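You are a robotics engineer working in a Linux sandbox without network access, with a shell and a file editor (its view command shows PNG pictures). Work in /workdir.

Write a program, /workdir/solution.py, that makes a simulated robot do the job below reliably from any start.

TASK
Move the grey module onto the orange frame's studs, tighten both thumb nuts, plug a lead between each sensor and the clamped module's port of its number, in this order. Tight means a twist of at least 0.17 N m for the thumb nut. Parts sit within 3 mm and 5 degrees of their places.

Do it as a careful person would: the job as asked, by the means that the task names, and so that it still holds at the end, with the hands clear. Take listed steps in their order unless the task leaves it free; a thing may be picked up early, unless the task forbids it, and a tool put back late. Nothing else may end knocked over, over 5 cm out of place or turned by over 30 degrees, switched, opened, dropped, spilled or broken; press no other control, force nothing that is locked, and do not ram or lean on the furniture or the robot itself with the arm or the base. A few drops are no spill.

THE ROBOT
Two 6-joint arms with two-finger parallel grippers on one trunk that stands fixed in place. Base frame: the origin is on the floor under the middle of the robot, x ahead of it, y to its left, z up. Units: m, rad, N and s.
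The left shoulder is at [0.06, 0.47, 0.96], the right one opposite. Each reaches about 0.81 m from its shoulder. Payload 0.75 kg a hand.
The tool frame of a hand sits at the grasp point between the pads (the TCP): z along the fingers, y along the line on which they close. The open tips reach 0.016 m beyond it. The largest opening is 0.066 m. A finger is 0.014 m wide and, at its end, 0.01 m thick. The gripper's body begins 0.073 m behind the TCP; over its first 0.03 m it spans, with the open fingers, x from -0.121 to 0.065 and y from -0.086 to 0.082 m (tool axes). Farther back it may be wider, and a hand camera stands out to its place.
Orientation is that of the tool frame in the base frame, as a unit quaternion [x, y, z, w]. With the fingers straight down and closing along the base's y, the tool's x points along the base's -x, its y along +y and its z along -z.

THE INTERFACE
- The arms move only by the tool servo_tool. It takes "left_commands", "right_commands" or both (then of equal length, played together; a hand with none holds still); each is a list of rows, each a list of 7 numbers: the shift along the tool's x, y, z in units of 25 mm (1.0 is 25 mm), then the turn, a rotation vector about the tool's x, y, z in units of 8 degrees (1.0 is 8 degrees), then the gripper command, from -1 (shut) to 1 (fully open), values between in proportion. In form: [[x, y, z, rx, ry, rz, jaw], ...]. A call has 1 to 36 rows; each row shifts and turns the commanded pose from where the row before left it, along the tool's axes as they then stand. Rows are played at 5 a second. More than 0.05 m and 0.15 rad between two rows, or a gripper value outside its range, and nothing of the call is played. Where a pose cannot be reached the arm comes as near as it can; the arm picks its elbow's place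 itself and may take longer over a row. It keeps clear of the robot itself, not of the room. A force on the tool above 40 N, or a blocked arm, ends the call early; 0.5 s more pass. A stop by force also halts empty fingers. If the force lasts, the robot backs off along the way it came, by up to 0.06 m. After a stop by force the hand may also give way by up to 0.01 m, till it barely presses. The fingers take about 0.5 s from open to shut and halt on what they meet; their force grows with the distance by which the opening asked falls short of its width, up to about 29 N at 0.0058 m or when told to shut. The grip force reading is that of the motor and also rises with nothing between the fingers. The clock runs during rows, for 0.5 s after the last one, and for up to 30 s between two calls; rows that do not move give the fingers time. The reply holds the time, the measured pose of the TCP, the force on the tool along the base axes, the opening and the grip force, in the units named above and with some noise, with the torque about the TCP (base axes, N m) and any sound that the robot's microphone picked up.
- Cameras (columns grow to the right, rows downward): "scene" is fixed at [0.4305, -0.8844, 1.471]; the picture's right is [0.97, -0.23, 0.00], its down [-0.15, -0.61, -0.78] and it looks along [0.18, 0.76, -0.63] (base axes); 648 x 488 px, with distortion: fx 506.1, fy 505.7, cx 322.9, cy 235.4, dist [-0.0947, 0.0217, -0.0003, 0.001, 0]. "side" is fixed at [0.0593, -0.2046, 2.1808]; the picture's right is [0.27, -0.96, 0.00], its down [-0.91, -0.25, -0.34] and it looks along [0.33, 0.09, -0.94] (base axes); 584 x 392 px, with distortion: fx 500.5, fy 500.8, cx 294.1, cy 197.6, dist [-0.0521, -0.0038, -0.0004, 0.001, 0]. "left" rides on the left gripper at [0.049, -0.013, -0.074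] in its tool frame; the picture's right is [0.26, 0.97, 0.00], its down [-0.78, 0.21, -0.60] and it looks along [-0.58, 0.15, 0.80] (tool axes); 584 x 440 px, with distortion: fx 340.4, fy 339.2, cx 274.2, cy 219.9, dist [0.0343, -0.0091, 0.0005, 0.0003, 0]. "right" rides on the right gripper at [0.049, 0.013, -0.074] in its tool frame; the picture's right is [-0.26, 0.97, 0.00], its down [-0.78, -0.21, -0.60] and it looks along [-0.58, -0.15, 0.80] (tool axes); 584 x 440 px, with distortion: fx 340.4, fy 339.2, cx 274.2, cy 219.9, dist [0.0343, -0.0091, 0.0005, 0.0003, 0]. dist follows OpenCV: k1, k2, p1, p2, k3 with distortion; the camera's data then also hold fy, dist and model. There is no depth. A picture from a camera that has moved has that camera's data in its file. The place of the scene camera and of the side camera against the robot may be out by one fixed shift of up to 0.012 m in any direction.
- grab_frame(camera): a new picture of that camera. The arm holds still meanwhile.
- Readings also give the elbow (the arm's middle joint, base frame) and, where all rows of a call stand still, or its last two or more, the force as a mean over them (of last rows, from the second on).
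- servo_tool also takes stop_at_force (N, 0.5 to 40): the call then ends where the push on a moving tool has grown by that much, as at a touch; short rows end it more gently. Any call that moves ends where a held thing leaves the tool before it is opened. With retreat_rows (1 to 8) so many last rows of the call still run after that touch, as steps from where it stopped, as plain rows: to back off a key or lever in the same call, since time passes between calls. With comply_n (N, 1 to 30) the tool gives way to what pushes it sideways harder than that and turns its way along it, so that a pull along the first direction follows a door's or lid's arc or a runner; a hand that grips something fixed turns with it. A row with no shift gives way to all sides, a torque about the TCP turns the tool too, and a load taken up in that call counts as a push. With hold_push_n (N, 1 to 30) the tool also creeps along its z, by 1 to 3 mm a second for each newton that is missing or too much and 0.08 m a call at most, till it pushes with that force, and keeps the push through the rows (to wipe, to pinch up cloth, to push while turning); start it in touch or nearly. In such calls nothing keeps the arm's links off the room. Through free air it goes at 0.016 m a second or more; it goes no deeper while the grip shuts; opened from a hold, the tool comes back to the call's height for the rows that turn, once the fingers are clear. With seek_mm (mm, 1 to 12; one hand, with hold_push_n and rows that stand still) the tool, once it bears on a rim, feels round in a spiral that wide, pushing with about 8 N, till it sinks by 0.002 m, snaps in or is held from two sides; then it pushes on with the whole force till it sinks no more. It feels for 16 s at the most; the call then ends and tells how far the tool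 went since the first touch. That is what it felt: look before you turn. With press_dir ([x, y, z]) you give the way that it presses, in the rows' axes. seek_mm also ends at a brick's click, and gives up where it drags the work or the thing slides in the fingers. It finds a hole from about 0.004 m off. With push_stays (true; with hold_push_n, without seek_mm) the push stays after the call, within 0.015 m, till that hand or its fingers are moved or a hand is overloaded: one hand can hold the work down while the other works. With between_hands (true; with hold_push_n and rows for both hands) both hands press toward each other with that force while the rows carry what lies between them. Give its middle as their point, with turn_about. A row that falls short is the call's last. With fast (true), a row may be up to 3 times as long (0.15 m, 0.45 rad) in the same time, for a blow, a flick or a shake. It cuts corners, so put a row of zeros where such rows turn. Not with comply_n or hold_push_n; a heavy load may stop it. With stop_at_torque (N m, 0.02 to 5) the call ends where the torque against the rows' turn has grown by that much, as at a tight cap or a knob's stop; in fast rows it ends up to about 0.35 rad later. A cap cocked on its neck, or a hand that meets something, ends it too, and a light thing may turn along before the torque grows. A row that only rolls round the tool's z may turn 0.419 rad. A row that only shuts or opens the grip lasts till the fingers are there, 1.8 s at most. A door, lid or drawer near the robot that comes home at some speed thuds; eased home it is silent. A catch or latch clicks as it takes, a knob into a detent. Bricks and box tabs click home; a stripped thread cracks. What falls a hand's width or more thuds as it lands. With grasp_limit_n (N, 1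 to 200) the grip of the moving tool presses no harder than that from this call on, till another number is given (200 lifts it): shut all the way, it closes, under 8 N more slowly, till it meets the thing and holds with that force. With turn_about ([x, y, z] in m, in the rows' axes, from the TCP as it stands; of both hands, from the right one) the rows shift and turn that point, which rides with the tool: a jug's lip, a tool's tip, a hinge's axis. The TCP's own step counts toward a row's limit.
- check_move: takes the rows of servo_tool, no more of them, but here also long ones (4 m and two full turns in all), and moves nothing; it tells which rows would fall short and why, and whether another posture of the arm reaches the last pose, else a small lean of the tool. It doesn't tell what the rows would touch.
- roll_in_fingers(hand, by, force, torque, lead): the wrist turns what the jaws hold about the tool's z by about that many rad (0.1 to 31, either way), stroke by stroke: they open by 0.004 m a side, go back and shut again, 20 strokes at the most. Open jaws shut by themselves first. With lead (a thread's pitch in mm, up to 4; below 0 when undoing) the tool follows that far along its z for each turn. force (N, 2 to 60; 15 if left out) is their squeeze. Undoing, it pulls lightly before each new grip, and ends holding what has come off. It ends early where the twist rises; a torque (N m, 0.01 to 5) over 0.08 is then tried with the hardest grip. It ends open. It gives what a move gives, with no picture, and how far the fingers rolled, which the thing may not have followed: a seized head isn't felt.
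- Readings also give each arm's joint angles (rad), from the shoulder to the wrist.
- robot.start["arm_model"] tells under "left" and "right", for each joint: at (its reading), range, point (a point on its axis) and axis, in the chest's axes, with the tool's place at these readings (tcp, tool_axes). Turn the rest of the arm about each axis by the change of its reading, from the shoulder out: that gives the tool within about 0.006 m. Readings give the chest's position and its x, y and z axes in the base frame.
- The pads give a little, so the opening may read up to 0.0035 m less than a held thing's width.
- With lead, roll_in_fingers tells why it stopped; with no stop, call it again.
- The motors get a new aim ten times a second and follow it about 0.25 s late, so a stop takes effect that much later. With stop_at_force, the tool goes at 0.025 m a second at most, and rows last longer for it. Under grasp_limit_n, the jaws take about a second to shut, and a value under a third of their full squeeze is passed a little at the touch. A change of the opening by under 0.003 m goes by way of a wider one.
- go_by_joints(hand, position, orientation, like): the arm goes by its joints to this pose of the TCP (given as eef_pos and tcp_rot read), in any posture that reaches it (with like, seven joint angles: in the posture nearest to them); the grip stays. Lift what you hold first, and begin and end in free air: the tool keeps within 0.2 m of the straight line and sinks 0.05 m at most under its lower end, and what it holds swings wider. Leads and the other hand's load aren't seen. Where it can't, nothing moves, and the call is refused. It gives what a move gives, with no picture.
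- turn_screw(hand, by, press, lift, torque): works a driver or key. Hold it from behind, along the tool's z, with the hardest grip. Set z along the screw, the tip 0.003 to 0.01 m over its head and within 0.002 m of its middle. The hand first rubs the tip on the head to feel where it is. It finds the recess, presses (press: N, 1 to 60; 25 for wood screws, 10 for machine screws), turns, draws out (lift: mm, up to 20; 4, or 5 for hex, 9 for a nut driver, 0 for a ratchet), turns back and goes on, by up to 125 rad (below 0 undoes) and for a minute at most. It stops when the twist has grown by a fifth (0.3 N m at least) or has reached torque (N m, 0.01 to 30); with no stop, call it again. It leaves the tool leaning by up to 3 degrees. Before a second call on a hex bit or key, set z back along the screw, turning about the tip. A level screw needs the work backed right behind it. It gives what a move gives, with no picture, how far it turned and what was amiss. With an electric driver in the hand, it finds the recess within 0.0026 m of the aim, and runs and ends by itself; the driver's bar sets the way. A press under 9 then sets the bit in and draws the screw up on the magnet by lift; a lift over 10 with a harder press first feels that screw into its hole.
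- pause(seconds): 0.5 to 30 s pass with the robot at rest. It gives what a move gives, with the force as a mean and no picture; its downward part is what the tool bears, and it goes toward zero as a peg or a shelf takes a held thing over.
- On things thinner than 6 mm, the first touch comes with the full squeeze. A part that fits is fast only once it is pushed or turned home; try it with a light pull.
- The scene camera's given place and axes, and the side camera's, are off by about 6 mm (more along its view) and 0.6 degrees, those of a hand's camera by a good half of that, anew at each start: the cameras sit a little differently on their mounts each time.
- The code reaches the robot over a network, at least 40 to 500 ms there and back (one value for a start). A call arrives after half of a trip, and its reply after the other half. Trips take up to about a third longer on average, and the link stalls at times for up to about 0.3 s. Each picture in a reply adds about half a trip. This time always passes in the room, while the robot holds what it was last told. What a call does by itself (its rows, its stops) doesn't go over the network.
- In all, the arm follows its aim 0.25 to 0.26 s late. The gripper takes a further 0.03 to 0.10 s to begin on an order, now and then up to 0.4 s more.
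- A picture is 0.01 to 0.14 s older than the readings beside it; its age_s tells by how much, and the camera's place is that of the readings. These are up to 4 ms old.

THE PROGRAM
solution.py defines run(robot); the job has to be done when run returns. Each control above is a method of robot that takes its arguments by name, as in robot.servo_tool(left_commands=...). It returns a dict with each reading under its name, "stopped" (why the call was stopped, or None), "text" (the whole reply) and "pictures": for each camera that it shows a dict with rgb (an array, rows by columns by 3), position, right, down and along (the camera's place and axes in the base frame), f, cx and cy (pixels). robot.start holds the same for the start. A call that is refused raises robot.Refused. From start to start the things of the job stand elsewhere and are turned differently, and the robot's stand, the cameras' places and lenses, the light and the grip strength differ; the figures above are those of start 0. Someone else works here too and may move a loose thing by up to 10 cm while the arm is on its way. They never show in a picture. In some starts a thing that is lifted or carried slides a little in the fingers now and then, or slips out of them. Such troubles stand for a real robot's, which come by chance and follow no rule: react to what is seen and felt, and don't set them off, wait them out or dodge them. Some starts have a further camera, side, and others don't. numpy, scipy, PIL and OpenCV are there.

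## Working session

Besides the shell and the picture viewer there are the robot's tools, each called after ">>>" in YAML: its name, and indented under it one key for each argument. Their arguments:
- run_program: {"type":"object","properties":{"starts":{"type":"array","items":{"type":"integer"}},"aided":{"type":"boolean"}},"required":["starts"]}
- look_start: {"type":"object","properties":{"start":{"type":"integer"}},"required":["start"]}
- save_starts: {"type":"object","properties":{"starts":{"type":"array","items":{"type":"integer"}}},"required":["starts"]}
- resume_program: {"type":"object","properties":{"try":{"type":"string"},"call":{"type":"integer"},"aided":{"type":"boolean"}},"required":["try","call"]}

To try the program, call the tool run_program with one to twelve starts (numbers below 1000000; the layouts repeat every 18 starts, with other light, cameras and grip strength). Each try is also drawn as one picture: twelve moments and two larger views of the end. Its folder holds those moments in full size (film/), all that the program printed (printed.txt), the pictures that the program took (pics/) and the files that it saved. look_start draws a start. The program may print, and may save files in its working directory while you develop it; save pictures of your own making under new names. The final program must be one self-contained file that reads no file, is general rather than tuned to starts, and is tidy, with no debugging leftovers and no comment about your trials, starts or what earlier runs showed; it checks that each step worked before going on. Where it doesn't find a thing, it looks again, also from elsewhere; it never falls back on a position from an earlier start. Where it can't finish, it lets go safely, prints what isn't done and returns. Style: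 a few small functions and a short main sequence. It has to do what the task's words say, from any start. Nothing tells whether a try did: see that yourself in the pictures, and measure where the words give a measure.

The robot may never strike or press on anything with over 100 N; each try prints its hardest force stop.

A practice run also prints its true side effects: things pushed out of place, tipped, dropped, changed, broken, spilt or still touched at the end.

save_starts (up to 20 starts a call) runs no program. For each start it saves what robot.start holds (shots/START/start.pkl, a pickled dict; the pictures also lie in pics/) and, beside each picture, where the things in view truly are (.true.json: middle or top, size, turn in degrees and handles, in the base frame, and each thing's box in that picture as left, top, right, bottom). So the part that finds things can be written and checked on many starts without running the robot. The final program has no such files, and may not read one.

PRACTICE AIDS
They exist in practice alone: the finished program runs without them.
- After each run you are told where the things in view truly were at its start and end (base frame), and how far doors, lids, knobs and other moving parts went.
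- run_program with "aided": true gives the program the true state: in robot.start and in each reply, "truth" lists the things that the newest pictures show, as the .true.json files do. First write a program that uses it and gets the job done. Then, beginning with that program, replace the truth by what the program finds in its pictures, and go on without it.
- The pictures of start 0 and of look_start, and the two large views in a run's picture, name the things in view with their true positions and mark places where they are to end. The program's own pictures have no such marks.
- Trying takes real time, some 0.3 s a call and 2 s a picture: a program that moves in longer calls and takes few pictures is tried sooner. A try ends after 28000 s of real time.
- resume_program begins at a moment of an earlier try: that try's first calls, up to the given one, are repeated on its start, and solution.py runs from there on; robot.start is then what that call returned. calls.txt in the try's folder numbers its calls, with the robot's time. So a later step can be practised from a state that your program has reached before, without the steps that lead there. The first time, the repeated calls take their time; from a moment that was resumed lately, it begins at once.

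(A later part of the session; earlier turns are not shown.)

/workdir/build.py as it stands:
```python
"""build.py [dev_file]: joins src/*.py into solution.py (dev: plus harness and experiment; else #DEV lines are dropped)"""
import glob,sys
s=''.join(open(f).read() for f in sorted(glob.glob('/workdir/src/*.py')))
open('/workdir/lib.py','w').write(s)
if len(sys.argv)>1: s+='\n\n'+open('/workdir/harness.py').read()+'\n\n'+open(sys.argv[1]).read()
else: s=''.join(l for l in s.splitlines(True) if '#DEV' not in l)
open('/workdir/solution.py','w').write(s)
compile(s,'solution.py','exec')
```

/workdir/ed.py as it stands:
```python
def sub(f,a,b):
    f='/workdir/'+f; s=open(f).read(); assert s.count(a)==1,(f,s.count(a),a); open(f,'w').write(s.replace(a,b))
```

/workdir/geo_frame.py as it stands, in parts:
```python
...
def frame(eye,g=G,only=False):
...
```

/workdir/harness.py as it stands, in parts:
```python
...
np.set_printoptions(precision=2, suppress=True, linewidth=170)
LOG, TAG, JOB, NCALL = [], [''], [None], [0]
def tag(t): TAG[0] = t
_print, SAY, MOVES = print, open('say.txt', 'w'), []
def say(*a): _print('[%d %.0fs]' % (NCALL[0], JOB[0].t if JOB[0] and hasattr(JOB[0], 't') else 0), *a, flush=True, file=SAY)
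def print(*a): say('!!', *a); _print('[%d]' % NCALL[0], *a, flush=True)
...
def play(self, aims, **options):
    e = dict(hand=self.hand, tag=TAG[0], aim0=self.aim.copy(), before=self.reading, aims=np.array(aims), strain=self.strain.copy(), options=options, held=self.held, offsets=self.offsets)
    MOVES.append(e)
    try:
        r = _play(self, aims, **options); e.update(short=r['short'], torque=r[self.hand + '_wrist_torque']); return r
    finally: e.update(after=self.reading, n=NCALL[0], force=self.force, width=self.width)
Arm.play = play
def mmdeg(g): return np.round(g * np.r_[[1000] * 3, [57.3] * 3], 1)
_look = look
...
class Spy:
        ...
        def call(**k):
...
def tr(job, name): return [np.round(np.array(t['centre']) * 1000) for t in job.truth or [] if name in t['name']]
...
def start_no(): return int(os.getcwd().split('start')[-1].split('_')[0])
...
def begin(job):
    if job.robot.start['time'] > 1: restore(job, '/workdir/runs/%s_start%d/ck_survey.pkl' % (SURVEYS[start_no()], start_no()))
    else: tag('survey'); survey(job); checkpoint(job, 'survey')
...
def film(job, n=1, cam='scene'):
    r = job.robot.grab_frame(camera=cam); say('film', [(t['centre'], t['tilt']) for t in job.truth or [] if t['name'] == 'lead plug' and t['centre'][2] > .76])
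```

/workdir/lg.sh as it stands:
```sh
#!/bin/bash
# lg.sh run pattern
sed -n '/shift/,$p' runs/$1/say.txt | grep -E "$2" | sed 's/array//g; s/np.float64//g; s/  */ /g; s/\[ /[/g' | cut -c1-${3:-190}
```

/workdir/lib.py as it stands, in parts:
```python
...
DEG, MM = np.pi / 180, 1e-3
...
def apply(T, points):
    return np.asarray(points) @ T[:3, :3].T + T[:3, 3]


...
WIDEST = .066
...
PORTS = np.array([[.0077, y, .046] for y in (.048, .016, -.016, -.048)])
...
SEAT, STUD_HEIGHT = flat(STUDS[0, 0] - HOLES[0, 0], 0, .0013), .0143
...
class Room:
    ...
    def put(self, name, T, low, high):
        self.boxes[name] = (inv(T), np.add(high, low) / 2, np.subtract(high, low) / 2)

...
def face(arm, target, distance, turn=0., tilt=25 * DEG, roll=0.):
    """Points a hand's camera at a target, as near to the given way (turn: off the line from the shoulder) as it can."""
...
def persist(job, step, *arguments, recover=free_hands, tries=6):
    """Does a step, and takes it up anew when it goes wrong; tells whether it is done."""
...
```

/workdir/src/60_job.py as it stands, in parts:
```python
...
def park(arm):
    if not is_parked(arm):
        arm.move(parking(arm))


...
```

```bash
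cd /workdir; python3 - <<'E'
import sys; sys.path.insert(0,'/workdir')
from ed import sub
sub('harness.py',"""    MOVES.append(e)
""","""    MOVES.append(e)
    for f in FAULTS:
        if f[:2] == [STEP[0], TAG[0]] and (a := getattr(JOB[0], f[2])).held:
            f[3] -= 1
            if f[3] == 0: say('FAULT', f); a.call('servo_tool', **{a.hand + '_commands': [[0] * 6 + [min(1, 2 * (a.width + .015) / WIDEST - 1)]] * 5 + [[0] * 6 + [-1]] * 3})
""")
sub('harness.py',"LOG, TAG, JOB, NCALL = [], [''], [None], [0]","LOG, TAG, JOB, NCALL, FAULTS, STEP = [], [''], [None], [0], [], [0]")
sub('harness.py',"def tag(t): TAG[0] = t","def tag(t): TAG[0] = t; say('--', t)")
E
cat > e16.py <<'E'
def experiment(job):
    s = start_no()
    FAULTS.extend({11: [[1, 'second', 'left', 1]], 9: [[2, 'sensor', 'right', 1]], 5: [[3, 'pinch', 'right', 1]]}.get(s, []))
    begin(job); tag('module'); persist(job, mount_module)
    job.shift = apply(job.room.frame @ SEAT, .023 * Z) - tr(job, 'module')[0] / 1000; say('shift', job.shift * 1000)
    if s in (0, 12, 8, 13):
        for arm in job.arms:
            tag('nut ' + arm.hand); print('NUT', arm.hand, persist(job, fit_nut, arm))
        return
    for n, (sensor, port) in enumerate(zip(job.sensors, apply(job.room.frame @ SEAT, PORTS))):
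        STEP[0] = n + 1
        if job.t < 1750: print('LEAD', n + 1, persist(job, fit_lead, sensor, port, recover=regroup, tries=3))
    tag('final'); job.room.put('arches', job.room.frame, (-.08, -.14, 0), (.08, .14, .17))
    for arm in job.arms[::-1]:
        for turn in (-.4, .4): face(arm, job.room.frame[:3, 3] + (0, 0, .06), .24, turn, 60 * DEG, np.pi)
        park(arm)
    film(job)
E
python3 build.py e16.py
```

```text
(no output)
```

>>> run_program:
  starts: [3,4,5,9,11,1,7,16,0,12,8,13]
  aided: true

```text
start 3: the program ran to its end; ended at 1362 s after 621 calls; force stops 0; side effects: none; picture: runs/032_start3/film.png
truly, at the start (base frame, m): small electronic module middle [0.403, 0.197, 0.763], turned -105.0 degrees; thumb nut middle [0.529, 0.221, 0.75], turned -42.0 degrees; thumb nut middle [0.499, 0.16, 0.75], turned -100.0 degrees; sensor lead middle [0.4, -0.476, 0.745]; lead plug middle [0.345, -0.396, 0.747], turned -159.0 degrees; lead plug middle [0.373, -0.39, 0.748], turned -81.0 degrees; sensor lead middle [0.439, -0.424, 0.747]; lead plug middle [0.425, -0.332, 0.747], turned -4.0 degrees; lead plug middle [0.463, -0.332, 0.747], turned -4.0 degrees; sensor lead middle [0.543, -0.427, 0.743]; lead plug middle [0.531, -0.333, 0.747], turned 171.0 degrees; lead plug middle [0.571, -0.337, 0.747], turned 174.0 degrees; sensor lead middle [0.698, -0.34, 0.743]; lead plug middle [0.658, -0.254, 0.747], turned -171.0 degrees; lead plug middle [0.697, -0.245, 0.747], turned -168.0 degrees
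truly, at the end (base frame, m): small electronic module middle [0.541, -0.1, 0.805], turned -90.0 degrees; thumb nut middle [0.529, 0.221, 0.75], turned -42.0 degrees; thumb nut middle [0.499, 0.16, 0.75], turned -100.0 degrees; sensor lead middle [0.492, -0.04, 0.862]; lead plug middle [0.548, -0.052, 0.845], turned 175.0 degrees; lead plug middle [0.444, 0.013, 0.835], turned 117.0 degrees; sensor lead middle [0.53, -0.117, 0.866]; lead plug middle [0.445, -0.138, 0.836], turned 32.0 degrees; lead plug middle [0.549, -0.084, 0.845], turned -13.0 degrees; sensor lead middle [0.527, -0.101, 0.869]; lead plug middle [0.445, -0.063, 0.835], turned 31.0 degrees; lead plug middle [0.549, -0.116, 0.845], turned -24.0 degrees; sensor lead middle [0.531, -0.191, 0.871]; lead plug middle [0.445, -0.214, 0.835], turned 6.0 degrees; lead plug middle [0.549, -0.148, 0.845], turned 10.0 degrees
[45] CHECKPOINT survey call 45
[243] LEAD 1 True
[362] LEAD 2 True
[485] LEAD 3 True
[608] LEAD 4 True
[621] cpu 124

start 4: the program ran to its end; ended at 1397 s after 587 calls; force stops 0; side effects: none; picture: runs/032_start4/film.png
truly, at the start (base frame, m): small electronic module middle [0.314, 0.247, 0.763], turned -90.0 degrees; thumb nut middle [0.444, 0.385, 0.75], turned -88.0 degrees; thumb nut middle [0.54, 0.29, 0.75], turned -38.0 degrees; sensor lead middle [0.287, -0.363, 0.748]; lead plug middle [0.303, -0.273, 0.749], turned -22.0 degrees; lead plug middle [0.333, -0.285, 0.747], turned -37.0 degrees; sensor lead middle [0.42, -0.387, 0.743]; lead plug middle [0.396, -0.298, 0.747], turned 3.0 degrees; lead plug middle [0.437, -0.292, 0.747], turned 3.0 degrees; sensor lead middle [0.5, -0.366, 0.743]; lead plug middle [0.471, -0.275, 0.747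], turned -178.0 degrees; lead plug middle [0.51, -0.271, 0.747], turned -175.0 degrees; sensor lead middle [0.574, -0.28, 0.743]; lead plug middle [0.61, -0.192, 0.747], turned 142.0 degrees; lead plug middle [0.643, -0.214, 0.747], turned 145.0 degrees
truly, at the end (base frame, m): small electronic module middle [0.49, -0.001, 0.805], turned -90.0 degrees; thumb nut middle [0.444, 0.385, 0.75], turned -88.0 degrees; thumb nut middle [0.54, 0.29, 0.75], turned -38.0 degrees; sensor lead middle [0.472, 0.082, 0.876]; lead plug middle [0.395, 0.113, 0.835], turned 140.0 degrees; lead plug middle [0.498, 0.047, 0.845], turned 68.0 degrees; sensor lead middle [0.473, -0.001, 0.864]; lead plug middle [0.395, -0.038, 0.835], turned 26.0 degrees; lead plug middle [0.498, 0.016, 0.845], turned 3.0 degrees; sensor lead middle [0.476, -0.001, 0.865]; lead plug middle [0.395, 0.037, 0.835], turned 24.0 degrees; lead plug middle [0.498, -0.017, 0.845], turned -19.0 degrees; sensor lead middle [0.535, -0.041, 0.877]; lead plug middle [0.563, -0.053, 0.794], turned -130.0 degrees; lead plug middle [0.498, -0.048, 0.845], turned 59.0 degrees
[43] CHECKPOINT survey call 43
[216] LEAD 1 True
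[333] LEAD 2 True
[454] LEAD 3 True
[574] LEAD 4 True
[587] cpu 123

start 5: the program ran to its end; ended at 1396 s after 622 calls; force stops 0; side effects: none; picture: runs/032_start5/film.png
truly, at the start (base frame, m): small electronic module middle [0.343, 0.288, 0.763], turned -74.0 degrees; thumb nut middle [0.572, 0.215, 0.75], turned -80.0 degrees; thumb nut middle [0.447, 0.29, 0.75], turned -2.0 degrees; sensor lead middle [0.278, -0.387, 0.743]; lead plug middle [0.259, -0.294, 0.747], turned 176.0 degrees; lead plug middle [0.299, -0.294, 0.747], turned 178.0 degrees; sensor lead middle [0.356, -0.376, 0.743]; lead plug middle [0.347, -0.281, 0.747], turned 169.0 degrees; lead plug middle [0.387, -0.286, 0.747], turned 172.0 degrees; sensor lead middle [0.446, -0.394, 0.745]; lead plug middle [0.428, -0.3, 0.747], turned -2.0 degrees; lead plug middle [0.468, -0.304, 0.748], turned -53.0 degrees; sensor lead middle [0.499, -0.379, 0.747]; lead plug middle [0.512, -0.287, 0.747], turned -21.0 degrees; lead plug middle [0.548, -0.296, 0.747], turned -20.0 degrees
truly, at the end (base frame, m): small electronic module middle [0.439, -0.05, 0.805], turned -90.0 degrees; thumb nut middle [0.572, 0.215, 0.75], turned -80.0 degrees; thumb nut middle [0.447, 0.29, 0.75], turned -2.0 degrees; sensor lead middle [0.424, 0.017, 0.868]; lead plug middle [0.345, 0.063, 0.835], turned 32.0 degrees; lead plug middle [0.447, -0.002, 0.845], turned -13.0 degrees; sensor lead middle [0.432, -0.07, 0.869]; lead plug middle [0.345, -0.088, 0.835], turned -3.0 degrees; lead plug middle [0.448, -0.034, 0.845], turned 8.0 degrees; sensor lead middle [0.329, 0.015, 0.796]; lead plug middle [0.233, 0.002, 0.748], turned -60.0 degrees; lead plug middle [0.313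, -0.081, 0.789], turned -44.0 degrees; sensor lead middle [0.424, -0.052, 0.87]; lead plug middle [0.448, -0.066, 0.845], turned -175.0 degrees; lead plug middle [0.345, -0.013, 0.835], turned -172.0 degrees
[42] CHECKPOINT survey call 42
[224] LEAD 1 True
[352] LEAD 2 True
[372] fit_lead: a part slipped out of the right hand
[512] LEAD 3 True
[539] fit_lead: the right hand missed the plug
[571] fit_lead: the right hand missed the plug
[603] fit_lead: the right hand missed the plug
[609] LEAD 4 False
[622] cpu 127

start 9: the program ran to its end; ended at 1561 s after 636 calls; force stops 0; side effects: none; picture: runs/032_start9/film.png
truly, at the start (base frame, m): small electronic module middle [0.463, 0.308, 0.763], turned -88.0 degrees; thumb nut middle [0.529, 0.237, 0.75], turned -65.0 degrees; thumb nut middle [0.64, 0.264, 0.75], turned 108.0 degrees; sensor lead middle [0.434, -0.359, 0.743]; lead plug middle [0.406, -0.268, 0.747], turned -179.0 degrees; lead plug middle [0.446, -0.264, 0.747], turned -176.0 degrees; sensor lead middle [0.491, -0.326, 0.743]; lead plug middle [0.484, -0.231, 0.747], turned 168.0 degrees; lead plug middle [0.524, -0.237, 0.747], turned 171.0 degrees; sensor lead middle [0.569, -0.333, 0.743]; lead plug middle [0.562, -0.238, 0.747], turned 168.0 degrees; lead plug middle [0.602, -0.244, 0.747], turned 171.0 degrees; sensor lead middle [0.663, -0.322, 0.743]; lead plug middle [0.661, -0.227, 0.747], turned 165.0 degrees; lead plug middle [0.7, -0.235, 0.747], turned 168.0 degrees
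truly, at the end (base frame, m): small electronic module middle [0.59, 0.0, 0.805], turned -90.0 degrees; thumb nut middle [0.529, 0.237, 0.75], turned -65.0 degrees; thumb nut middle [0.64, 0.264, 0.75], turned 108.0 degrees; sensor lead middle [0.573, 0.067, 0.867]; lead plug middle [0.495, 0.113, 0.835], turned -1.0 degrees; lead plug middle [0.598, 0.048, 0.847], turned 13.0 degrees; sensor lead middle [0.577, -0.024, 0.856]; lead plug middle [0.493, -0.039, 0.836], turned 44.0 degrees; lead plug middle [0.598, 0.015, 0.846], turned -29.0 degrees; sensor lead middle [0.578, -0.002, 0.868]; lead plug middle [0.495, 0.037, 0.835], turned 17.0 degrees; lead plug middle [0.598, -0.016, 0.845], turned 16.0 degrees; sensor lead middle [0.571, -0.088, 0.851]; lead plug middle [0.492, -0.114, 0.836], turned 28.0 degrees; lead plug middle [0.599, -0.048, 0.845], turned -75.0 degrees
[45] CHECKPOINT survey call 45
[213] LEAD 1 True
[273] fit_lead: a part slipped out of the right hand
[364] LEAD 2 True
[498] LEAD 3 True
[622] LEAD 4 True
[636] cpu 116

start 11: the program ran to its end; ended at 1355 s after 590 calls; force stops 0; side effects: none; picture: runs/032_start11/film.png
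truly, at the start (base frame, m): small electronic module middle [0.364, 0.373, 0.763], turned -84.0 degrees; thumb nut middle [0.467, 0.38, 0.75], turned 92.0 degrees; thumb nut middle [0.451, 0.295, 0.75], turned -77.0 degrees; sensor lead middle [0.307, -0.282, 0.743]; lead plug middle [0.305, -0.187, 0.747], turned 165.0 degrees; lead plug middle [0.344, -0.195, 0.747], turned 168.0 degrees; sensor lead middle [0.403, -0.284, 0.743]; lead plug middle [0.396, -0.19, 0.747], turned 167.0 degrees; lead plug middle [0.436, -0.196, 0.747], turned 170.0 degrees; sensor lead middle [0.531, -0.29, 0.743]; lead plug middle [0.479, -0.211, 0.747], turned -163.0 degrees; lead plug middle [0.517, -0.196, 0.747], turned -160.0 degrees; sensor lead middle [0.616, -0.178, 0.743]; lead plug middle [0.593, -0.086, 0.747], turned 178.0 degrees; lead plug middle [0.633, -0.084, 0.747], turned -179.0 degrees
truly, at the end (base frame, m): small electronic module middle [0.49, 0.05, 0.805], turned -90.0 degrees; thumb nut middle [0.467, 0.38, 0.75], turned 92.0 degrees; thumb nut middle [0.451, 0.295, 0.75], turned -77.0 degrees; sensor lead middle [0.474, 0.12, 0.866]; lead plug middle [0.395, 0.163, 0.835], turned 58.0 degrees; lead plug middle [0.498, 0.098, 0.845], turned -9.0 degrees; sensor lead middle [0.476, 0.025, 0.862]; lead plug middle [0.394, 0.012, 0.836], turned 21.0 degrees; lead plug middle [0.498, 0.065, 0.845], turned -34.0 degrees; sensor lead middle [0.475, 0.05, 0.868]; lead plug middle [0.394, 0.088, 0.835], turned 31.0 degrees; lead plug middle [0.498, 0.034, 0.845], turned 13.0 degrees; sensor lead middle [0.479, -0.039, 0.871]; lead plug middle [0.394, -0.064, 0.835], turned 3.0 degrees; lead plug middle [0.498, 0.002, 0.845], turned 29.0 degrees
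[43] CHECKPOINT survey call 43
[53] mount_module: the module is no longer where it was
[215] LEAD 1 True
[334] LEAD 2 True
[456] LEAD 3 True
[577] LEAD 4 True
[590] cpu 125

start 1: the program ran to its end; ended at 1621 s after 635 calls; force stops 0; side effects: none; picture: runs/032_start1/film.png
truly, at the start (base frame, m): small electronic module middle [0.503, 0.264, 0.763], turned -92.0 degrees; thumb nut middle [0.692, 0.204, 0.75], turned -56.0 degrees; thumb nut middle [0.65, 0.25, 0.75], turned 91.0 degrees; sensor lead middle [0.451, -0.339, 0.743]; lead plug middle [0.403, -0.257, 0.747], turned 19.0 degrees; lead plug middle [0.441, -0.244, 0.747], turned 20.0 degrees; sensor lead middle [0.512, -0.384, 0.743]; lead plug middle [0.485, -0.293, 0.747], turned 6.0 degrees; lead plug middle [0.525, -0.29, 0.747], turned -177.0 degrees; sensor lead middle [0.676, -0.261, 0.743]; lead plug middle [0.669, -0.177, 0.747], turned -171.0 degrees; lead plug middle [0.709, -0.17, 0.747], turned 10.0 degrees; sensor lead middle [0.677, -0.425, 0.743]; lead plug middle [0.676, -0.331, 0.747], turned 168.0 degrees; lead plug middle [0.715, -0.338, 0.747], turned 167.0 degrees
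truly, at the end (base frame, m): small electronic module middle [0.59, -0.05, 0.805], turned -90.0 degrees; thumb nut middle [0.692, 0.204, 0.75], turned -56.0 degrees; thumb nut middle [0.65, 0.25, 0.75], turned 91.0 degrees; sensor lead middle [0.573, 0.017, 0.865]; lead plug middle [0.495, 0.063, 0.835], turned 27.0 degrees; lead plug middle [0.598, -0.002, 0.845], turned -28.0 degrees; sensor lead middle [0.578, -0.072, 0.86]; lead plug middle [0.493, -0.088, 0.836], turned 18.0 degrees; lead plug middle [0.598, -0.034, 0.845], turned -38.0 degrees; sensor lead middle [0.567, -0.12, 0.872]; lead plug middle [0.598, -0.098, 0.845], turned 125.0 degrees; lead plug middle [0.493, -0.164, 0.835], turned 123.0 degrees; sensor lead middle [0.562, -0.052, 0.882]; lead plug middle [0.495, -0.013, 0.836], turned 155.0 degrees; lead plug middle [0.598, -0.066, 0.845], turned 57.0 degrees
[46] CHECKPOINT survey call 46
[232] LEAD 1 True
[353] LEAD 2 True
[480] LEAD 3 True
[621] LEAD 4 True
[635] cpu 128

start 7: the program ran to its end; ended at 1181 s after 480 calls; force stops 3, the hardest at 40 N; side effects: none; picture: runs/032_start7/film.png
truly, at the start (base frame, m): small electronic module middle [0.385, 0.332, 0.763], turned -116.0 degrees; thumb nut middle [0.59, 0.32, 0.75], turned -73.0 degrees; thumb nut middle [0.556, 0.231, 0.75], turned -107.0 degrees; sensor lead middle [0.312, -0.293, 0.743]; lead plug middle [0.28, -0.204, 0.747], turned -176.0 degrees; lead plug middle [0.319, -0.199, 0.747], turned -173.0 degrees; sensor lead middle [0.405, -0.314, 0.743]; lead plug middle [0.384, -0.222, 0.747], turned 176.0 degrees; lead plug middle [0.424, -0.222, 0.747], turned 179.0 degrees; sensor lead middle [0.604, -0.22, 0.743]; lead plug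 middle [0.587, -0.127, 0.747], turned 174.0 degrees; lead plug middle [0.627, -0.128, 0.747], turned 177.0 degrees; sensor lead middle [0.727, -0.247, 0.743]; lead plug middle [0.672, -0.17, 0.747], turned -161.0 degrees; lead plug middle [0.709, -0.154, 0.747], turned -158.0 degrees
truly, at the end (base frame, m): small electronic module middle [0.49, 0.0, 0.805], turned -90.0 degrees; thumb nut middle [0.59, 0.32, 0.75], turned -73.0 degrees; thumb nut middle [0.556, 0.231, 0.75], turned -107.0 degrees; sensor lead middle [0.465, 0.067, 0.871]; lead plug middle [0.498, 0.048, 0.845], turned -170.0 degrees; lead plug middle [0.395, 0.113, 0.835], turned 112.0 degrees; sensor lead middle [0.479, -0.019, 0.866]; lead plug middle [0.395, -0.038, 0.835], turned 23.0 degrees; lead plug middle [0.498, 0.017, 0.845], turned -16.0 degrees; sensor lead middle [0.516, -0.307, 0.761]; lead plug middle [0.547, -0.164, 0.747], turned 180.0 degrees; lead plug middle [0.41, -0.382, 0.748], turned 61.0 degrees; sensor lead middle [0.727, -0.247, 0.743]; lead plug middle [0.672, -0.17, 0.747], turned -161.0 degrees; lead plug middle [0.709, -0.154, 0.747], turned -158.0 degrees
[44] CHECKPOINT survey call 44
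[138] fit_lead: the right camera does not make out the plug in its hand
[226] LEAD 1 True
[352] LEAD 2 True
[370] fit_lead: the right arm was held up on its way with a lead
[374] fit_lead: the right arm was held up on its way with a lead
[378] fit_lead: the right arm was held up on its way with a lead
[394] LEAD 3 False
[411] fit_lead: the right hand missed the plug
[439] fit_lead: the right hand missed the plug
[461] fit_lead: the plug is no longer where it was
[467] LEAD 4 False
[480] cpu 137

start 16: the program ran to its end; ended at 1345 s after 568 calls; force stops 0; side effects: none; picture: runs/032_start16/film.png
truly, at the start (base frame, m): small electronic module middle [0.362, 0.245, 0.763], turned -97.0 degrees; thumb nut middle [0.58, 0.271, 0.75], turned 96.0 degrees; thumb nut middle [0.537, 0.266, 0.75], turned 100.0 degrees; sensor lead middle [0.395, -0.219, 0.743]; lead plug middle [0.339, -0.143, 0.747], turned -158.0 degrees; lead plug middle [0.376, -0.126, 0.747], turned -158.0 degrees; sensor lead middle [0.466, -0.317, 0.743]; lead plug middle [0.435, -0.227, 0.747], turned -174.0 degrees; lead plug middle [0.475, -0.222, 0.747], turned -174.0 degrees; sensor lead middle [0.636, -0.191, 0.743]; lead plug middle [0.616, -0.098, 0.747], turned 176.0 degrees; lead plug middle [0.656, -0.098, 0.747], turned 179.0 degrees; sensor lead middle [0.618, -0.303, 0.743]; lead plug middle [0.586, -0.214, 0.747], turned -177.0 degrees; lead plug middle [0.626, -0.209, 0.747], turned -174.0 degrees
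truly, at the end (base frame, m): small electronic module middle [0.54, 0.05, 0.805], turned -90.0 degrees; thumb nut middle [0.58, 0.271, 0.75], turned 96.0 degrees; thumb nut middle [0.537, 0.266, 0.75], turned 100.0 degrees; sensor lead middle [0.522, 0.123, 0.867]; lead plug middle [0.444, 0.164, 0.835], turned 77.0 degrees; lead plug middle [0.548, 0.098, 0.845], turned 20.0 degrees; sensor lead middle [0.505, 0.03, 0.863]; lead plug middle [0.548, 0.066, 0.845], turned 146.0 degrees; lead plug middle [0.444, 0.012, 0.835], turned 131.0 degrees; sensor lead middle [0.508, -0.062, 0.882]; lead plug middle [0.548, 0.002, 0.845], turned 126.0 degrees; lead plug middle [0.444, -0.065, 0.835], turned 55.0 degrees; sensor lead middle [0.525, 0.049, 0.87]; lead plug middle [0.445, 0.088, 0.835], turned 34.0 degrees; lead plug middle [0.548, 0.034, 0.845], turned -5.0 degrees
[45] CHECKPOINT survey call 45
[200] LEAD 1 True
[313] LEAD 2 True
[433] LEAD 3 True
[555] LEAD 4 True
[568] cpu 110

start 0: the program ran to its end; ended at 1774 s after 528 calls; force stops 0; side effects: none; picture: runs/032_start0/film.png
truly, at the start (base frame, m): small electronic module middle [0.513, 0.278, 0.763], turned -82.0 degrees; thumb nut middle [0.64, 0.387, 0.75], turned -145.0 degrees; thumb nut middle [0.655, 0.264, 0.75], turned -114.0 degrees; sensor lead middle [0.403, -0.426, 0.743]; lead plug middle [0.379, -0.334, 0.747], turned 178.0 degrees; lead plug middle [0.419, -0.333, 0.747], turned -179.0 degrees; sensor lead middle [0.482, -0.385, 0.743]; lead plug middle [0.478, -0.29, 0.747], turned 166.0 degrees; lead plug middle [0.517, -0.297, 0.747], turned 169.0 degrees; sensor lead middle [0.57, -0.436, 0.743]; lead plug middle [0.561, -0.341, 0.747],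 turned 169.0 degrees; lead plug middle [0.601, -0.346, 0.747], turned 172.0 degrees; sensor lead middle [0.672, -0.354, 0.743]; lead plug middle [0.663, -0.26, 0.747], turned 169.0 degrees; lead plug middle [0.703, -0.265, 0.747], turned 172.0 degrees
truly, at the end (base frame, m): small electronic module middle [0.59, -0.051, 0.805], turned -90.0 degrees; thumb nut middle [0.601, -0.158, 0.797], turned -38.0 degrees; thumb nut middle [0.601, 0.058, 0.797], turned -174.0 degrees; sensor lead middle [0.403, -0.426, 0.743]; lead plug middle [0.379, -0.334, 0.747], turned 178.0 degrees; lead plug middle [0.419, -0.333, 0.747], turned -179.0 degrees; sensor lead middle [0.482, -0.385, 0.743]; lead plug middle [0.478, -0.29, 0.747], turned 166.0 degrees; lead plug middle [0.517, -0.297, 0.747], turned 169.0 degrees; sensor lead middle [0.57, -0.436, 0.743]; lead plug middle [0.561, -0.341, 0.747], turned 169.0 degrees; lead plug middle [0.601, -0.346, 0.747], turned 172.0 degrees; sensor lead middle [0.672, -0.354, 0.743]; lead plug middle [0.663, -0.26, 0.747], turned 169.0 degrees; lead plug middle [0.703, -0.265, 0.747], turned 172.0 degrees; wiring chart middle [0.899, -0.356, 0.873], turned -82.0 degrees
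[43] CHECKPOINT survey call 43
[311] NUT left True
[528] NUT right True
[528] cpu 81

start 12: the program ran to its end; ended at 1354 s after 474 calls; force stops 0; side effects: none; picture: runs/032_start12/film.png
truly, at the start (base frame, m): small electronic module middle [0.426, 0.234, 0.763], turned -95.0 degrees; thumb nut middle [0.543, 0.313, 0.75], turned -66.0 degrees; thumb nut middle [0.672, 0.146, 0.75], turned -43.0 degrees; sensor lead middle [0.428, -0.415, 0.743]; lead plug middle [0.412, -0.321, 0.747], turned 173.0 degrees; lead plug middle [0.452, -0.323, 0.747], turned 176.0 degrees; sensor lead middle [0.516, -0.419, 0.743]; lead plug middle [0.5, -0.325, 0.747], turned 173.0 degrees; lead plug middle [0.54, -0.327, 0.747], turned 176.0 degrees; sensor lead middle [0.648, -0.275, 0.75]; lead plug middle [0.68, -0.204, 0.747], turned 166.0 degrees; lead plug middle [0.719, -0.214, 0.747], turned -14.0 degrees; sensor lead middle [0.635, -0.372, 0.743]; lead plug middle [0.626, -0.277, 0.747], turned 173.0 degrees; lead plug middle [0.665, -0.282, 0.747], turned -6.0 degrees
truly, at the end (base frame, m): small electronic module middle [0.59, -0.049, 0.805], turned -90.0 degrees; thumb nut middle [0.601, 0.058, 0.797], turned -152.0 degrees; thumb nut middle [0.601, -0.158, 0.797], turned -14.0 degrees; sensor lead middle [0.428, -0.415, 0.743]; lead plug middle [0.412, -0.321, 0.747], turned 173.0 degrees; lead plug middle [0.452, -0.323, 0.747], turned 176.0 degrees; sensor lead middle [0.516, -0.419, 0.743]; lead plug middle [0.5, -0.325, 0.747], turned 173.0 degrees; lead plug middle [0.54, -0.327, 0.747], turned 176.0 degrees; sensor lead middle [0.648, -0.275, 0.75]; lead plug middle [0.68, -0.204, 0.747], turned 166.0 degrees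; lead plug middle [0.719, -0.214, 0.747], turned -14.0 degrees; sensor lead middle [0.635, -0.372, 0.743]; lead plug middle [0.626, -0.277, 0.747], turned 173.0 degrees; lead plug middle [0.665, -0.282, 0.747], turned -6.0 degrees; wiring chart middle [0.884, -0.367, 0.873], turned -85.0 degrees
[47] CHECKPOINT survey call 47
[268] NUT left True
[474] NUT right True
[474] cpu 66

start 8: the program ran to its end; ended at 1141 s after 394 calls; force stops 0; side effects: none; picture: runs/032_start8/film.png
truly, at the start (base frame, m): small electronic module middle [0.369, 0.228, 0.763], turned -71.0 degrees; thumb nut middle [0.538, 0.146, 0.75], turned -104.0 degrees; thumb nut middle [0.495, 0.216, 0.75], turned 108.0 degrees; sensor lead middle [0.331, -0.326, 0.743]; lead plug middle [0.288, -0.242, 0.747], turned -169.0 degrees; lead plug middle [0.327, -0.231, 0.747], turned -166.0 degrees; sensor lead middle [0.425, -0.466, 0.743]; lead plug middle [0.401, -0.374, 0.747], turned 178.0 degrees; lead plug middle [0.441, -0.372, 0.747], turned -179.0 degrees; sensor lead middle [0.506, -0.432, 0.743]; lead plug middle [0.479, -0.341, 0.747], turned -180.0 degrees; lead plug middle [0.519, -0.338, 0.747], turned -177.0 degrees; sensor lead middle [0.585, -0.441, 0.743]; lead plug middle [0.56, -0.35, 0.747], turned 179.0 degrees; lead plug middle [0.6, -0.348, 0.747], turned -178.0 degrees; leaflet middle [0.766, 0.144, 0.873], turned -86.0 degrees
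truly, at the end (base frame, m): small electronic module middle [0.489, -0.1, 0.805], turned -90.0 degrees; thumb nut middle [0.501, -0.208, 0.797], turned -9.0 degrees; thumb nut middle [0.501, 0.008, 0.797], turned 26.0 degrees; sensor lead middle [0.331, -0.326, 0.743]; lead plug middle [0.288, -0.242, 0.747], turned -169.0 degrees; lead plug middle [0.327, -0.231, 0.747], turned -166.0 degrees; sensor lead middle [0.425, -0.466, 0.743]; lead plug middle [0.401, -0.374, 0.747], turned 178.0 degrees; lead plug middle [0.441, -0.372, 0.747], turned -179.0 degrees; sensor lead middle [0.506, -0.432, 0.743]; lead plug middle [0.479, -0.341, 0.747], turned -180.0 degrees; lead plug middle [0.519, -0.338, 0.747], turned -177.0 degrees; sensor lead middle [0.585, -0.441, 0.743]; lead plug middle [0.56, -0.35, 0.747], turned 179.0 degrees; lead plug middle [0.6, -0.348, 0.747], turned -178.0 degrees; wiring chart middle [0.738, -0.32, 0.873], turned -92.0 degrees
[45] CHECKPOINT survey call 45
[266] NUT left True
[394] NUT right True
[394] cpu 67

start 13: the program ran to its end; ended at 1095 s after 372 calls; force stops 0; side effects: none; picture: runs/032_start13/film.png
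truly, at the start (base frame, m): small electronic module middle [0.478, 0.313, 0.763], turned 90.0 degrees; thumb nut middle [0.695, 0.303, 0.75], turned -142.0 degrees; thumb nut middle [0.614, 0.202, 0.75], turned -9.0 degrees; sensor lead middle [0.438, -0.277, 0.743]; lead plug middle [0.397, -0.191, 0.747], turned -171.0 degrees; lead plug middle [0.436, -0.182, 0.747], turned -168.0 degrees; sensor lead middle [0.519, -0.354, 0.743]; lead plug middle [0.487, -0.265, 0.747], turned -177.0 degrees; lead plug middle [0.527, -0.26, 0.747], turned -174.0 degrees; sensor lead middle [0.606, -0.335, 0.743]; lead plug middle [0.576, -0.245, 0.747], turned -178.0 degrees; lead plug middle [0.616, -0.241, 0.747], turned -175.0 degrees; sensor lead middle [0.673, -0.3, 0.743]; lead plug middle [0.669, -0.205, 0.747], turned 166.0 degrees; lead plug middle [0.709, -0.212, 0.747], turned 169.0 degrees
truly, at the end (base frame, m): small electronic module middle [0.589, 0.001, 0.805], turned -90.0 degrees; thumb nut middle [0.662, 0.412, 0.752], turned -4.0 degrees; thumb nut middle [0.601, 0.108, 0.797], turned -3.0 degrees; sensor lead middle [0.438, -0.277, 0.743]; lead plug middle [0.397, -0.191, 0.747], turned -171.0 degrees; lead plug middle [0.436, -0.182, 0.747], turned -168.0 degrees; sensor lead middle [0.519, -0.354, 0.743]; lead plug middle [0.487, -0.265, 0.747], turned -177.0 degrees; lead plug middle [0.527, -0.26, 0.747], turned -174.0 degrees; sensor lead middle [0.606, -0.335, 0.743]; lead plug middle [0.576, -0.245, 0.747], turned -178.0 degrees; lead plug middle [0.616, -0.241, 0.747], turned -175.0 degrees; sensor lead middle [0.673, -0.3, 0.743]; lead plug middle [0.669, -0.205, 0.747], turned 166.0 degrees; lead plug middle [0.709, -0.212, 0.747],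 turned 169.0 degrees; leaflet middle [0.888, 0.276, 0.873], turned -105.0 degrees
[43] CHECKPOINT survey call 43
[263] NUT left True
[284] fit_nut: a part slipped out of the left hand
[308] fit_nut: the left hand missed the nut
[322] fit_nut: the nut is no longer where it was
[340] fit_nut: the left hand missed the nut
[354] fit_nut: the nut is no longer where it was
[368] fit_nut: the nut is no longer where it was
[372] NUT right False
[372] cpu 66
```

```bash
cd /workdir
echo; echo S4; awk -F'[][ ]' '$2>=500' runs/032_start4/say.txt | sed 's/array//g; s/np.float64//g; s/  */ /g; s/\[ /[/g' | grep -v draw | cut -c1-420 | sed -E 's/\(\[0.(395|498), (0.113|0.047|-0.038|0.016|0.037|-0.017), 0.8[34]5\], [0-9]+\),? ?//g' | cut -c1-200 | head -50
```

```text
S4
[500 1194s] -- first
[500 1194s] course 9 [1.2 1.1 1. 0.9 0.9 1.8 inf 1.8 0.7 0.6 0.7 0.8 0.9]
[503 1201s] hanging right (65, (0.86), ([-11.38, 14.6 , 12.42]), ([0.09, -0.22, 0.97]), [('true', ([-2.6, -2.2, 0.6]), 16, 'est', 14)])
[505 1204s] hanging right (68, (0.9), ([1.72, -2.96, 2. ]), ([0.09, -0.23, 0.97]), [('true', ([-3.3, -1.3, 0.5]), 15, 'est', 14)])
[507 1210s] hanging right (65, (0.86), ([0.1 , -0.85, 1.06]), ([0.09, -0.23, 0.97]), [('true', ([-3.4, -0.4, 0.5]), 15, 'est', 14)])
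[507 1210s] course 0 [0.1 2. 3.8 5.6]
[511 1221s] caught right 0.0134
[512 1221s] held plug [-1.39 -0.14 -1.52] alpha 68 43 0.82 0.0134 [('true', ([-4.3, 1.9, -0.1]), 14, 'est', 13)]
[512 1221s] course 19 0.55
[518 1239s] -- sensor
[519 1239s] film [([0.499, 0.048, 0.845], 0), ([0.499, -0.016, 0.845], 1), ([0.394, -0.115, 0.907], 1), ([0.337, -0.013, 0.929], 6)]
[521 1242s] held plug [0.06 -0.1 0.04] alpha 66 43 0.81 0.0134 [('true', ([-3. , 1.7, 0. ]), 1, 'est', 2)]
[529 1249s] servo_tool {} | heard: snap
[529 1249s] push 8 [0.21 0.83 0.3 ] [-0.3 0.5 10.8]
[529 1249s] peck [0. 0.] at [0.21 0.83 0.3 ] True
[535 1263s] -- second
[536 1263s] film [([0.499, 0.048, 0.845], 0), ([0.499, -0.016, 0.845], 1), ([0.394, -0.114, 0.835], 1), ([0.285, -0.08, 0.93], 0)]
[536 1263s] course 12 [inf inf inf inf inf inf inf 2.4 1.3 0.9 0.9 0.9 0.8]
[539 1268s] hanging right (64, (0.85), ([-0.44, 3.79, -0.39]), ([-0.01, 0.01, 1. ]), [('true', ([-3.3, -0.3, 0.1]), 0, 'est', 1)])
[541 1272s] hanging right (55, (0.72), ([-0.21, -0.97, 0.04]), ([-0. , -0.01, 1. ]), [('true', ([-3.1, 0.6, 0. ]), 0, 'est', 0)])
[541 1272s] course 0 [0. 0.1 0.1 0.1]
[546 1282s] UNSETTLED right [-5.63 2.52 0.92] 0.002 3
[547 1284s] caught right 0.0135
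[548 1284s] held plug [6.12 -0.05 1.18] alpha 65 51 0.85 0.0135 [('true', ([-3.4, 1.4, 0.1]), 1, 'est', 2)]
[550 1287s] servo_tool {} | heard: pop
[553 1300s] -- round
[553 1300s] course 20 0.27
[555 1303s] film [([0.499, 0.048, 0.845], 0), ([0.499, -0.016, 0.845], 1), ([0.286, -0.028, 0.86], 17), ([0.234, -0.054, 0.986], 2)]
[557 1311s] film [([0.499, 0.048, 0.845], 0), ([0.499, -0.016, 0.845], 1), ([0.45, -0.256, 0.862], 19), ([0.394, -0.235, 0.987], 2)]
[559 1317s] film [([0.499, 0.048, 0.845], 0), ([0.499, -0.016, 0.845], 1), ([0.532, -0.216, 0.857], 19), ([0.481, -0.199, 0.983], 2)]
[561 1323s] film [([0.499, 0.048, 0.845], 0), ([0.499, -0.016, 0.845], 1), ([0.549, -0.061, 0.862], 18), ([0.497, -0.048, 0.987], 2)]
[561 1323s] -- port
[563 1328s] held plug [0.08 -0.02 -0.17] alpha 66 52 0.87 0.0134 [('true', ([-4.5, 2.1, -0.4]), 1, 'est', 0)]
[569 1334s] servo_tool {} | heard: snap
[569 1334s] push 8 [0.84 -0.09 0.03] [-4.1 -2.7 10.3]
[569 1334s] peck [0. 0.] at [0.84 -0.09 0.03] True
[574 1341s] film [([0.563, -0.053, 0.794], 71), ([0.498, -0.048, 0.845], 1)]
[574 1341s] !! LEAD 4 True
[574 1341s] -- final
[587 1396s] film [([0.563, -0.053, 0.794], 71), ([0.498, -0.048, 0.845], 1)]
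[587 1396s] !! cpu 123
```

```bash
cd /workdir; echo S7; ./lg.sh 032_start7 '!!|force|plugs|plug seen|held plug|--|pinched|thud|course' 230 | awk -F'[][ ]' '($2>=125 && $2<=140) || $2>=352'; echo S5;  ./lg.sh 032_start5 '!!|force|plugs|plug seen|UNSET|thud' 200 | awk -F'[][ ]' '$2>=510'; grep -h FAULT runs/032*/say.txt; grep -A6 FAULT runs/032_start11/say.txt | cut -c1-150
```

```text
S7
[132 391s] course 0 [0.1 0.5 0.9 1.3]
[138 401s] held plug [1.43 -0.04 -4.03] alpha 62 24 0.41 0.0135 [('true', ([3.6, 0.8, 0.4]), 1, 'est', 9)]
[138 401s] !! fit_lead: the right camera does not make out the plug in its hand
[352 833s] !! LEAD 2 True
[352 833s] -- pick
[356 844s] plugs [] []
[358 848s] plugs [] []
[360 858s] plugs [[588.0, -135.0, 745.0], [675.0, -179.0, 745.0], [628.0, -137.0, 745.0]] [(4.02)]
[364 866s] plug seen [-2. -0.1 0.9 0.4 0. 0.9] 48 0.73 tilt 36
[368 871s] course 3 2.05
[370 884s] servo_tool {} | stopped in row 17 (right hand): the force on the tool passed its limit at 40 N (the readings are from after the stop); the commanded pose is now the measured one
[370 884s] !! fit_lead: the right arm was held up on its way with a lead
[373 886s] course 3 2.05
[374 889s] servo_tool {} | stopped in row 9 (right hand): the force on the tool passed its limit at 40 N (the readings are from after the stop); the commanded pose is now the measured one
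[374 889s] !! fit_lead: the right arm was held up on its way with a lead
[377 891s] course 3 2.05
[378 894s] servo_tool {} | stopped in row 8 (right hand): the force on the tool passed its limit at 40 N (the readings are from after the stop); the commanded pose is now the measured one
[378 894s] !! fit_lead: the right arm was held up on its way with a lead
[381 896s] course 8 1.34
[394 937s] !! LEAD 3 False
[394 937s] -- pick
[397 944s] plugs [] []
[399 948s] plugs [] []
[401 958s] plugs [[547.0, -171.0, 745.0], [675.0, -179.0, 745.0]] [(3.04)]
[405 965s] plug seen [-1.1 -0.8 0. 0.1 0. 0.2] 63 0.84 tilt 9
[411 972s] !! fit_lead: the right hand missed the plug
[417 984s] -- pick
[420 993s] plugs [[674.0, -179.0, 745.0], [711.0, -164.0, 745.0]] []
[422 1004s] plugs [] []
[424 1013s] plugs [] []
[427 1024s] plugs [[675.0, -180.0, 746.0], [547.0, -171.0, 745.0]] [(4.04)]
[433 1039s] plug seen [-2.4 0.4 0.4 0. 0. 3.2] 62 0.85 tilt 9
[439 1045s] !! fit_lead: the right hand missed the plug
[445 1058s] -- pick
[448 1066s] plugs [[674.0, -179.0, 745.0], [712.0, -164.0, 745.0]] []
[451 1078s] plugs [[674.0, -179.0, 746.0], [711.0, -164.0, 746.0]] []
[454 1092s] plugs [] []
[457 1104s] plugs [[423.0, -425.0, 745.0]] [(2.12)]
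[461 1114s] plug seen [0.4 -0.9 -0. -0. 0. -1.4] 4 0.06 tilt 0
[461 1114s] !! fit_lead: the plug is no longer where it was
[467 1126s] !! LEAD 4 False
[467 1126s] -- final
[480 1181s] !! cpu 137
S5
[512 1095s] !! LEAD 3 True
[516 1106s] plugs [] []
[518 1111s] plugs [] []
[520 1120s] plugs [] []
[522 1125s] plugs [] []
[525 1137s] plugs [] []
[528 1152s] plugs [[325.0, -73.0, 786.0]] [(2.52)]
[533 1163s] plug seen [-1.1 -0.3 -0.1 -0. 0. 0.4] 45 0.81 tilt 18
[539 1168s] UNSETTLED right [-1.78 -0.47 -4.42] 0.0015 5
[539 1168s] !! fit_lead: the right hand missed the plug
[548 1188s] plugs [] []
[550 1193s] plugs [] []
[552 1202s] plugs [] []
[554 1207s] plugs [] []
[557 1219s] plugs [] []
[560 1234s] plugs [[323.0, -75.0, 786.0]] [(3.31)]
[565 1244s] plug seen [-1.2 0.4 -0.4 -0.2 0.1 0.3] 52 0.81 tilt 18
[571 1249s] UNSETTLED right [-0.29 -1.23 -4.69] 0.0015 5
[571 1249s] !! fit_lead: the right hand missed the plug
[580 1270s] plugs [] []
[582 1274s] plugs [] []
[584 1283s] plugs [] []
[586 1288s] plugs [] []
[589 1300s] plugs [] []
[592 1315s] plugs [[324.0, -75.0, 787.0]] [(4.54)]
[597 1325s] plug seen [-3.5 1.9 0. -0.2 0.2 -3.3] 47 0.79 tilt 18
[603 1330s] UNSETTLED right [-1.01 -0.72 -4.32] 0.0015 5
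[603 1330s] !! fit_lead: the right hand missed the plug
[609 1343s] !! LEAD 4 False
[622 1396s] !! cpu 127
[175 488s] FAULT [1, 'second', 'left', 0]
[370 819s] FAULT [3, 'pinch', 'right', 0]
[271 743s] FAULT [2, 'sensor', 'right', 0]
[175 488s] FAULT [1, 'second', 'left', 0]
[179 495s] hanging right (70, np.float64(0.92), array([ 2.95,  5.16, -8.06]), array([-0.05, -0.02,  1.  ]), [('true', array([-3.7, -5. ,  1.8]), 5, 'e
[181 500s] hanging right (68, np.float64(0.9), array([-2.66, -2.26, -0.1 ]), array([-0.07, -0.03,  1.  ]), [('true', array([-1.2, -2.8,  1.9]), 5, 'es
[181 500s] course 0 [0.1 0.7 1.3 1.9]
[184 508s] caught right 0.0134
[185 508s] held plug [-0.71 -0.12  0.99] alpha 67 46 0.77 0.0134 [('true', array([-1.9, -2.9,  1.5]), 5, 'est', 5)]
[190 522s] -- round
```

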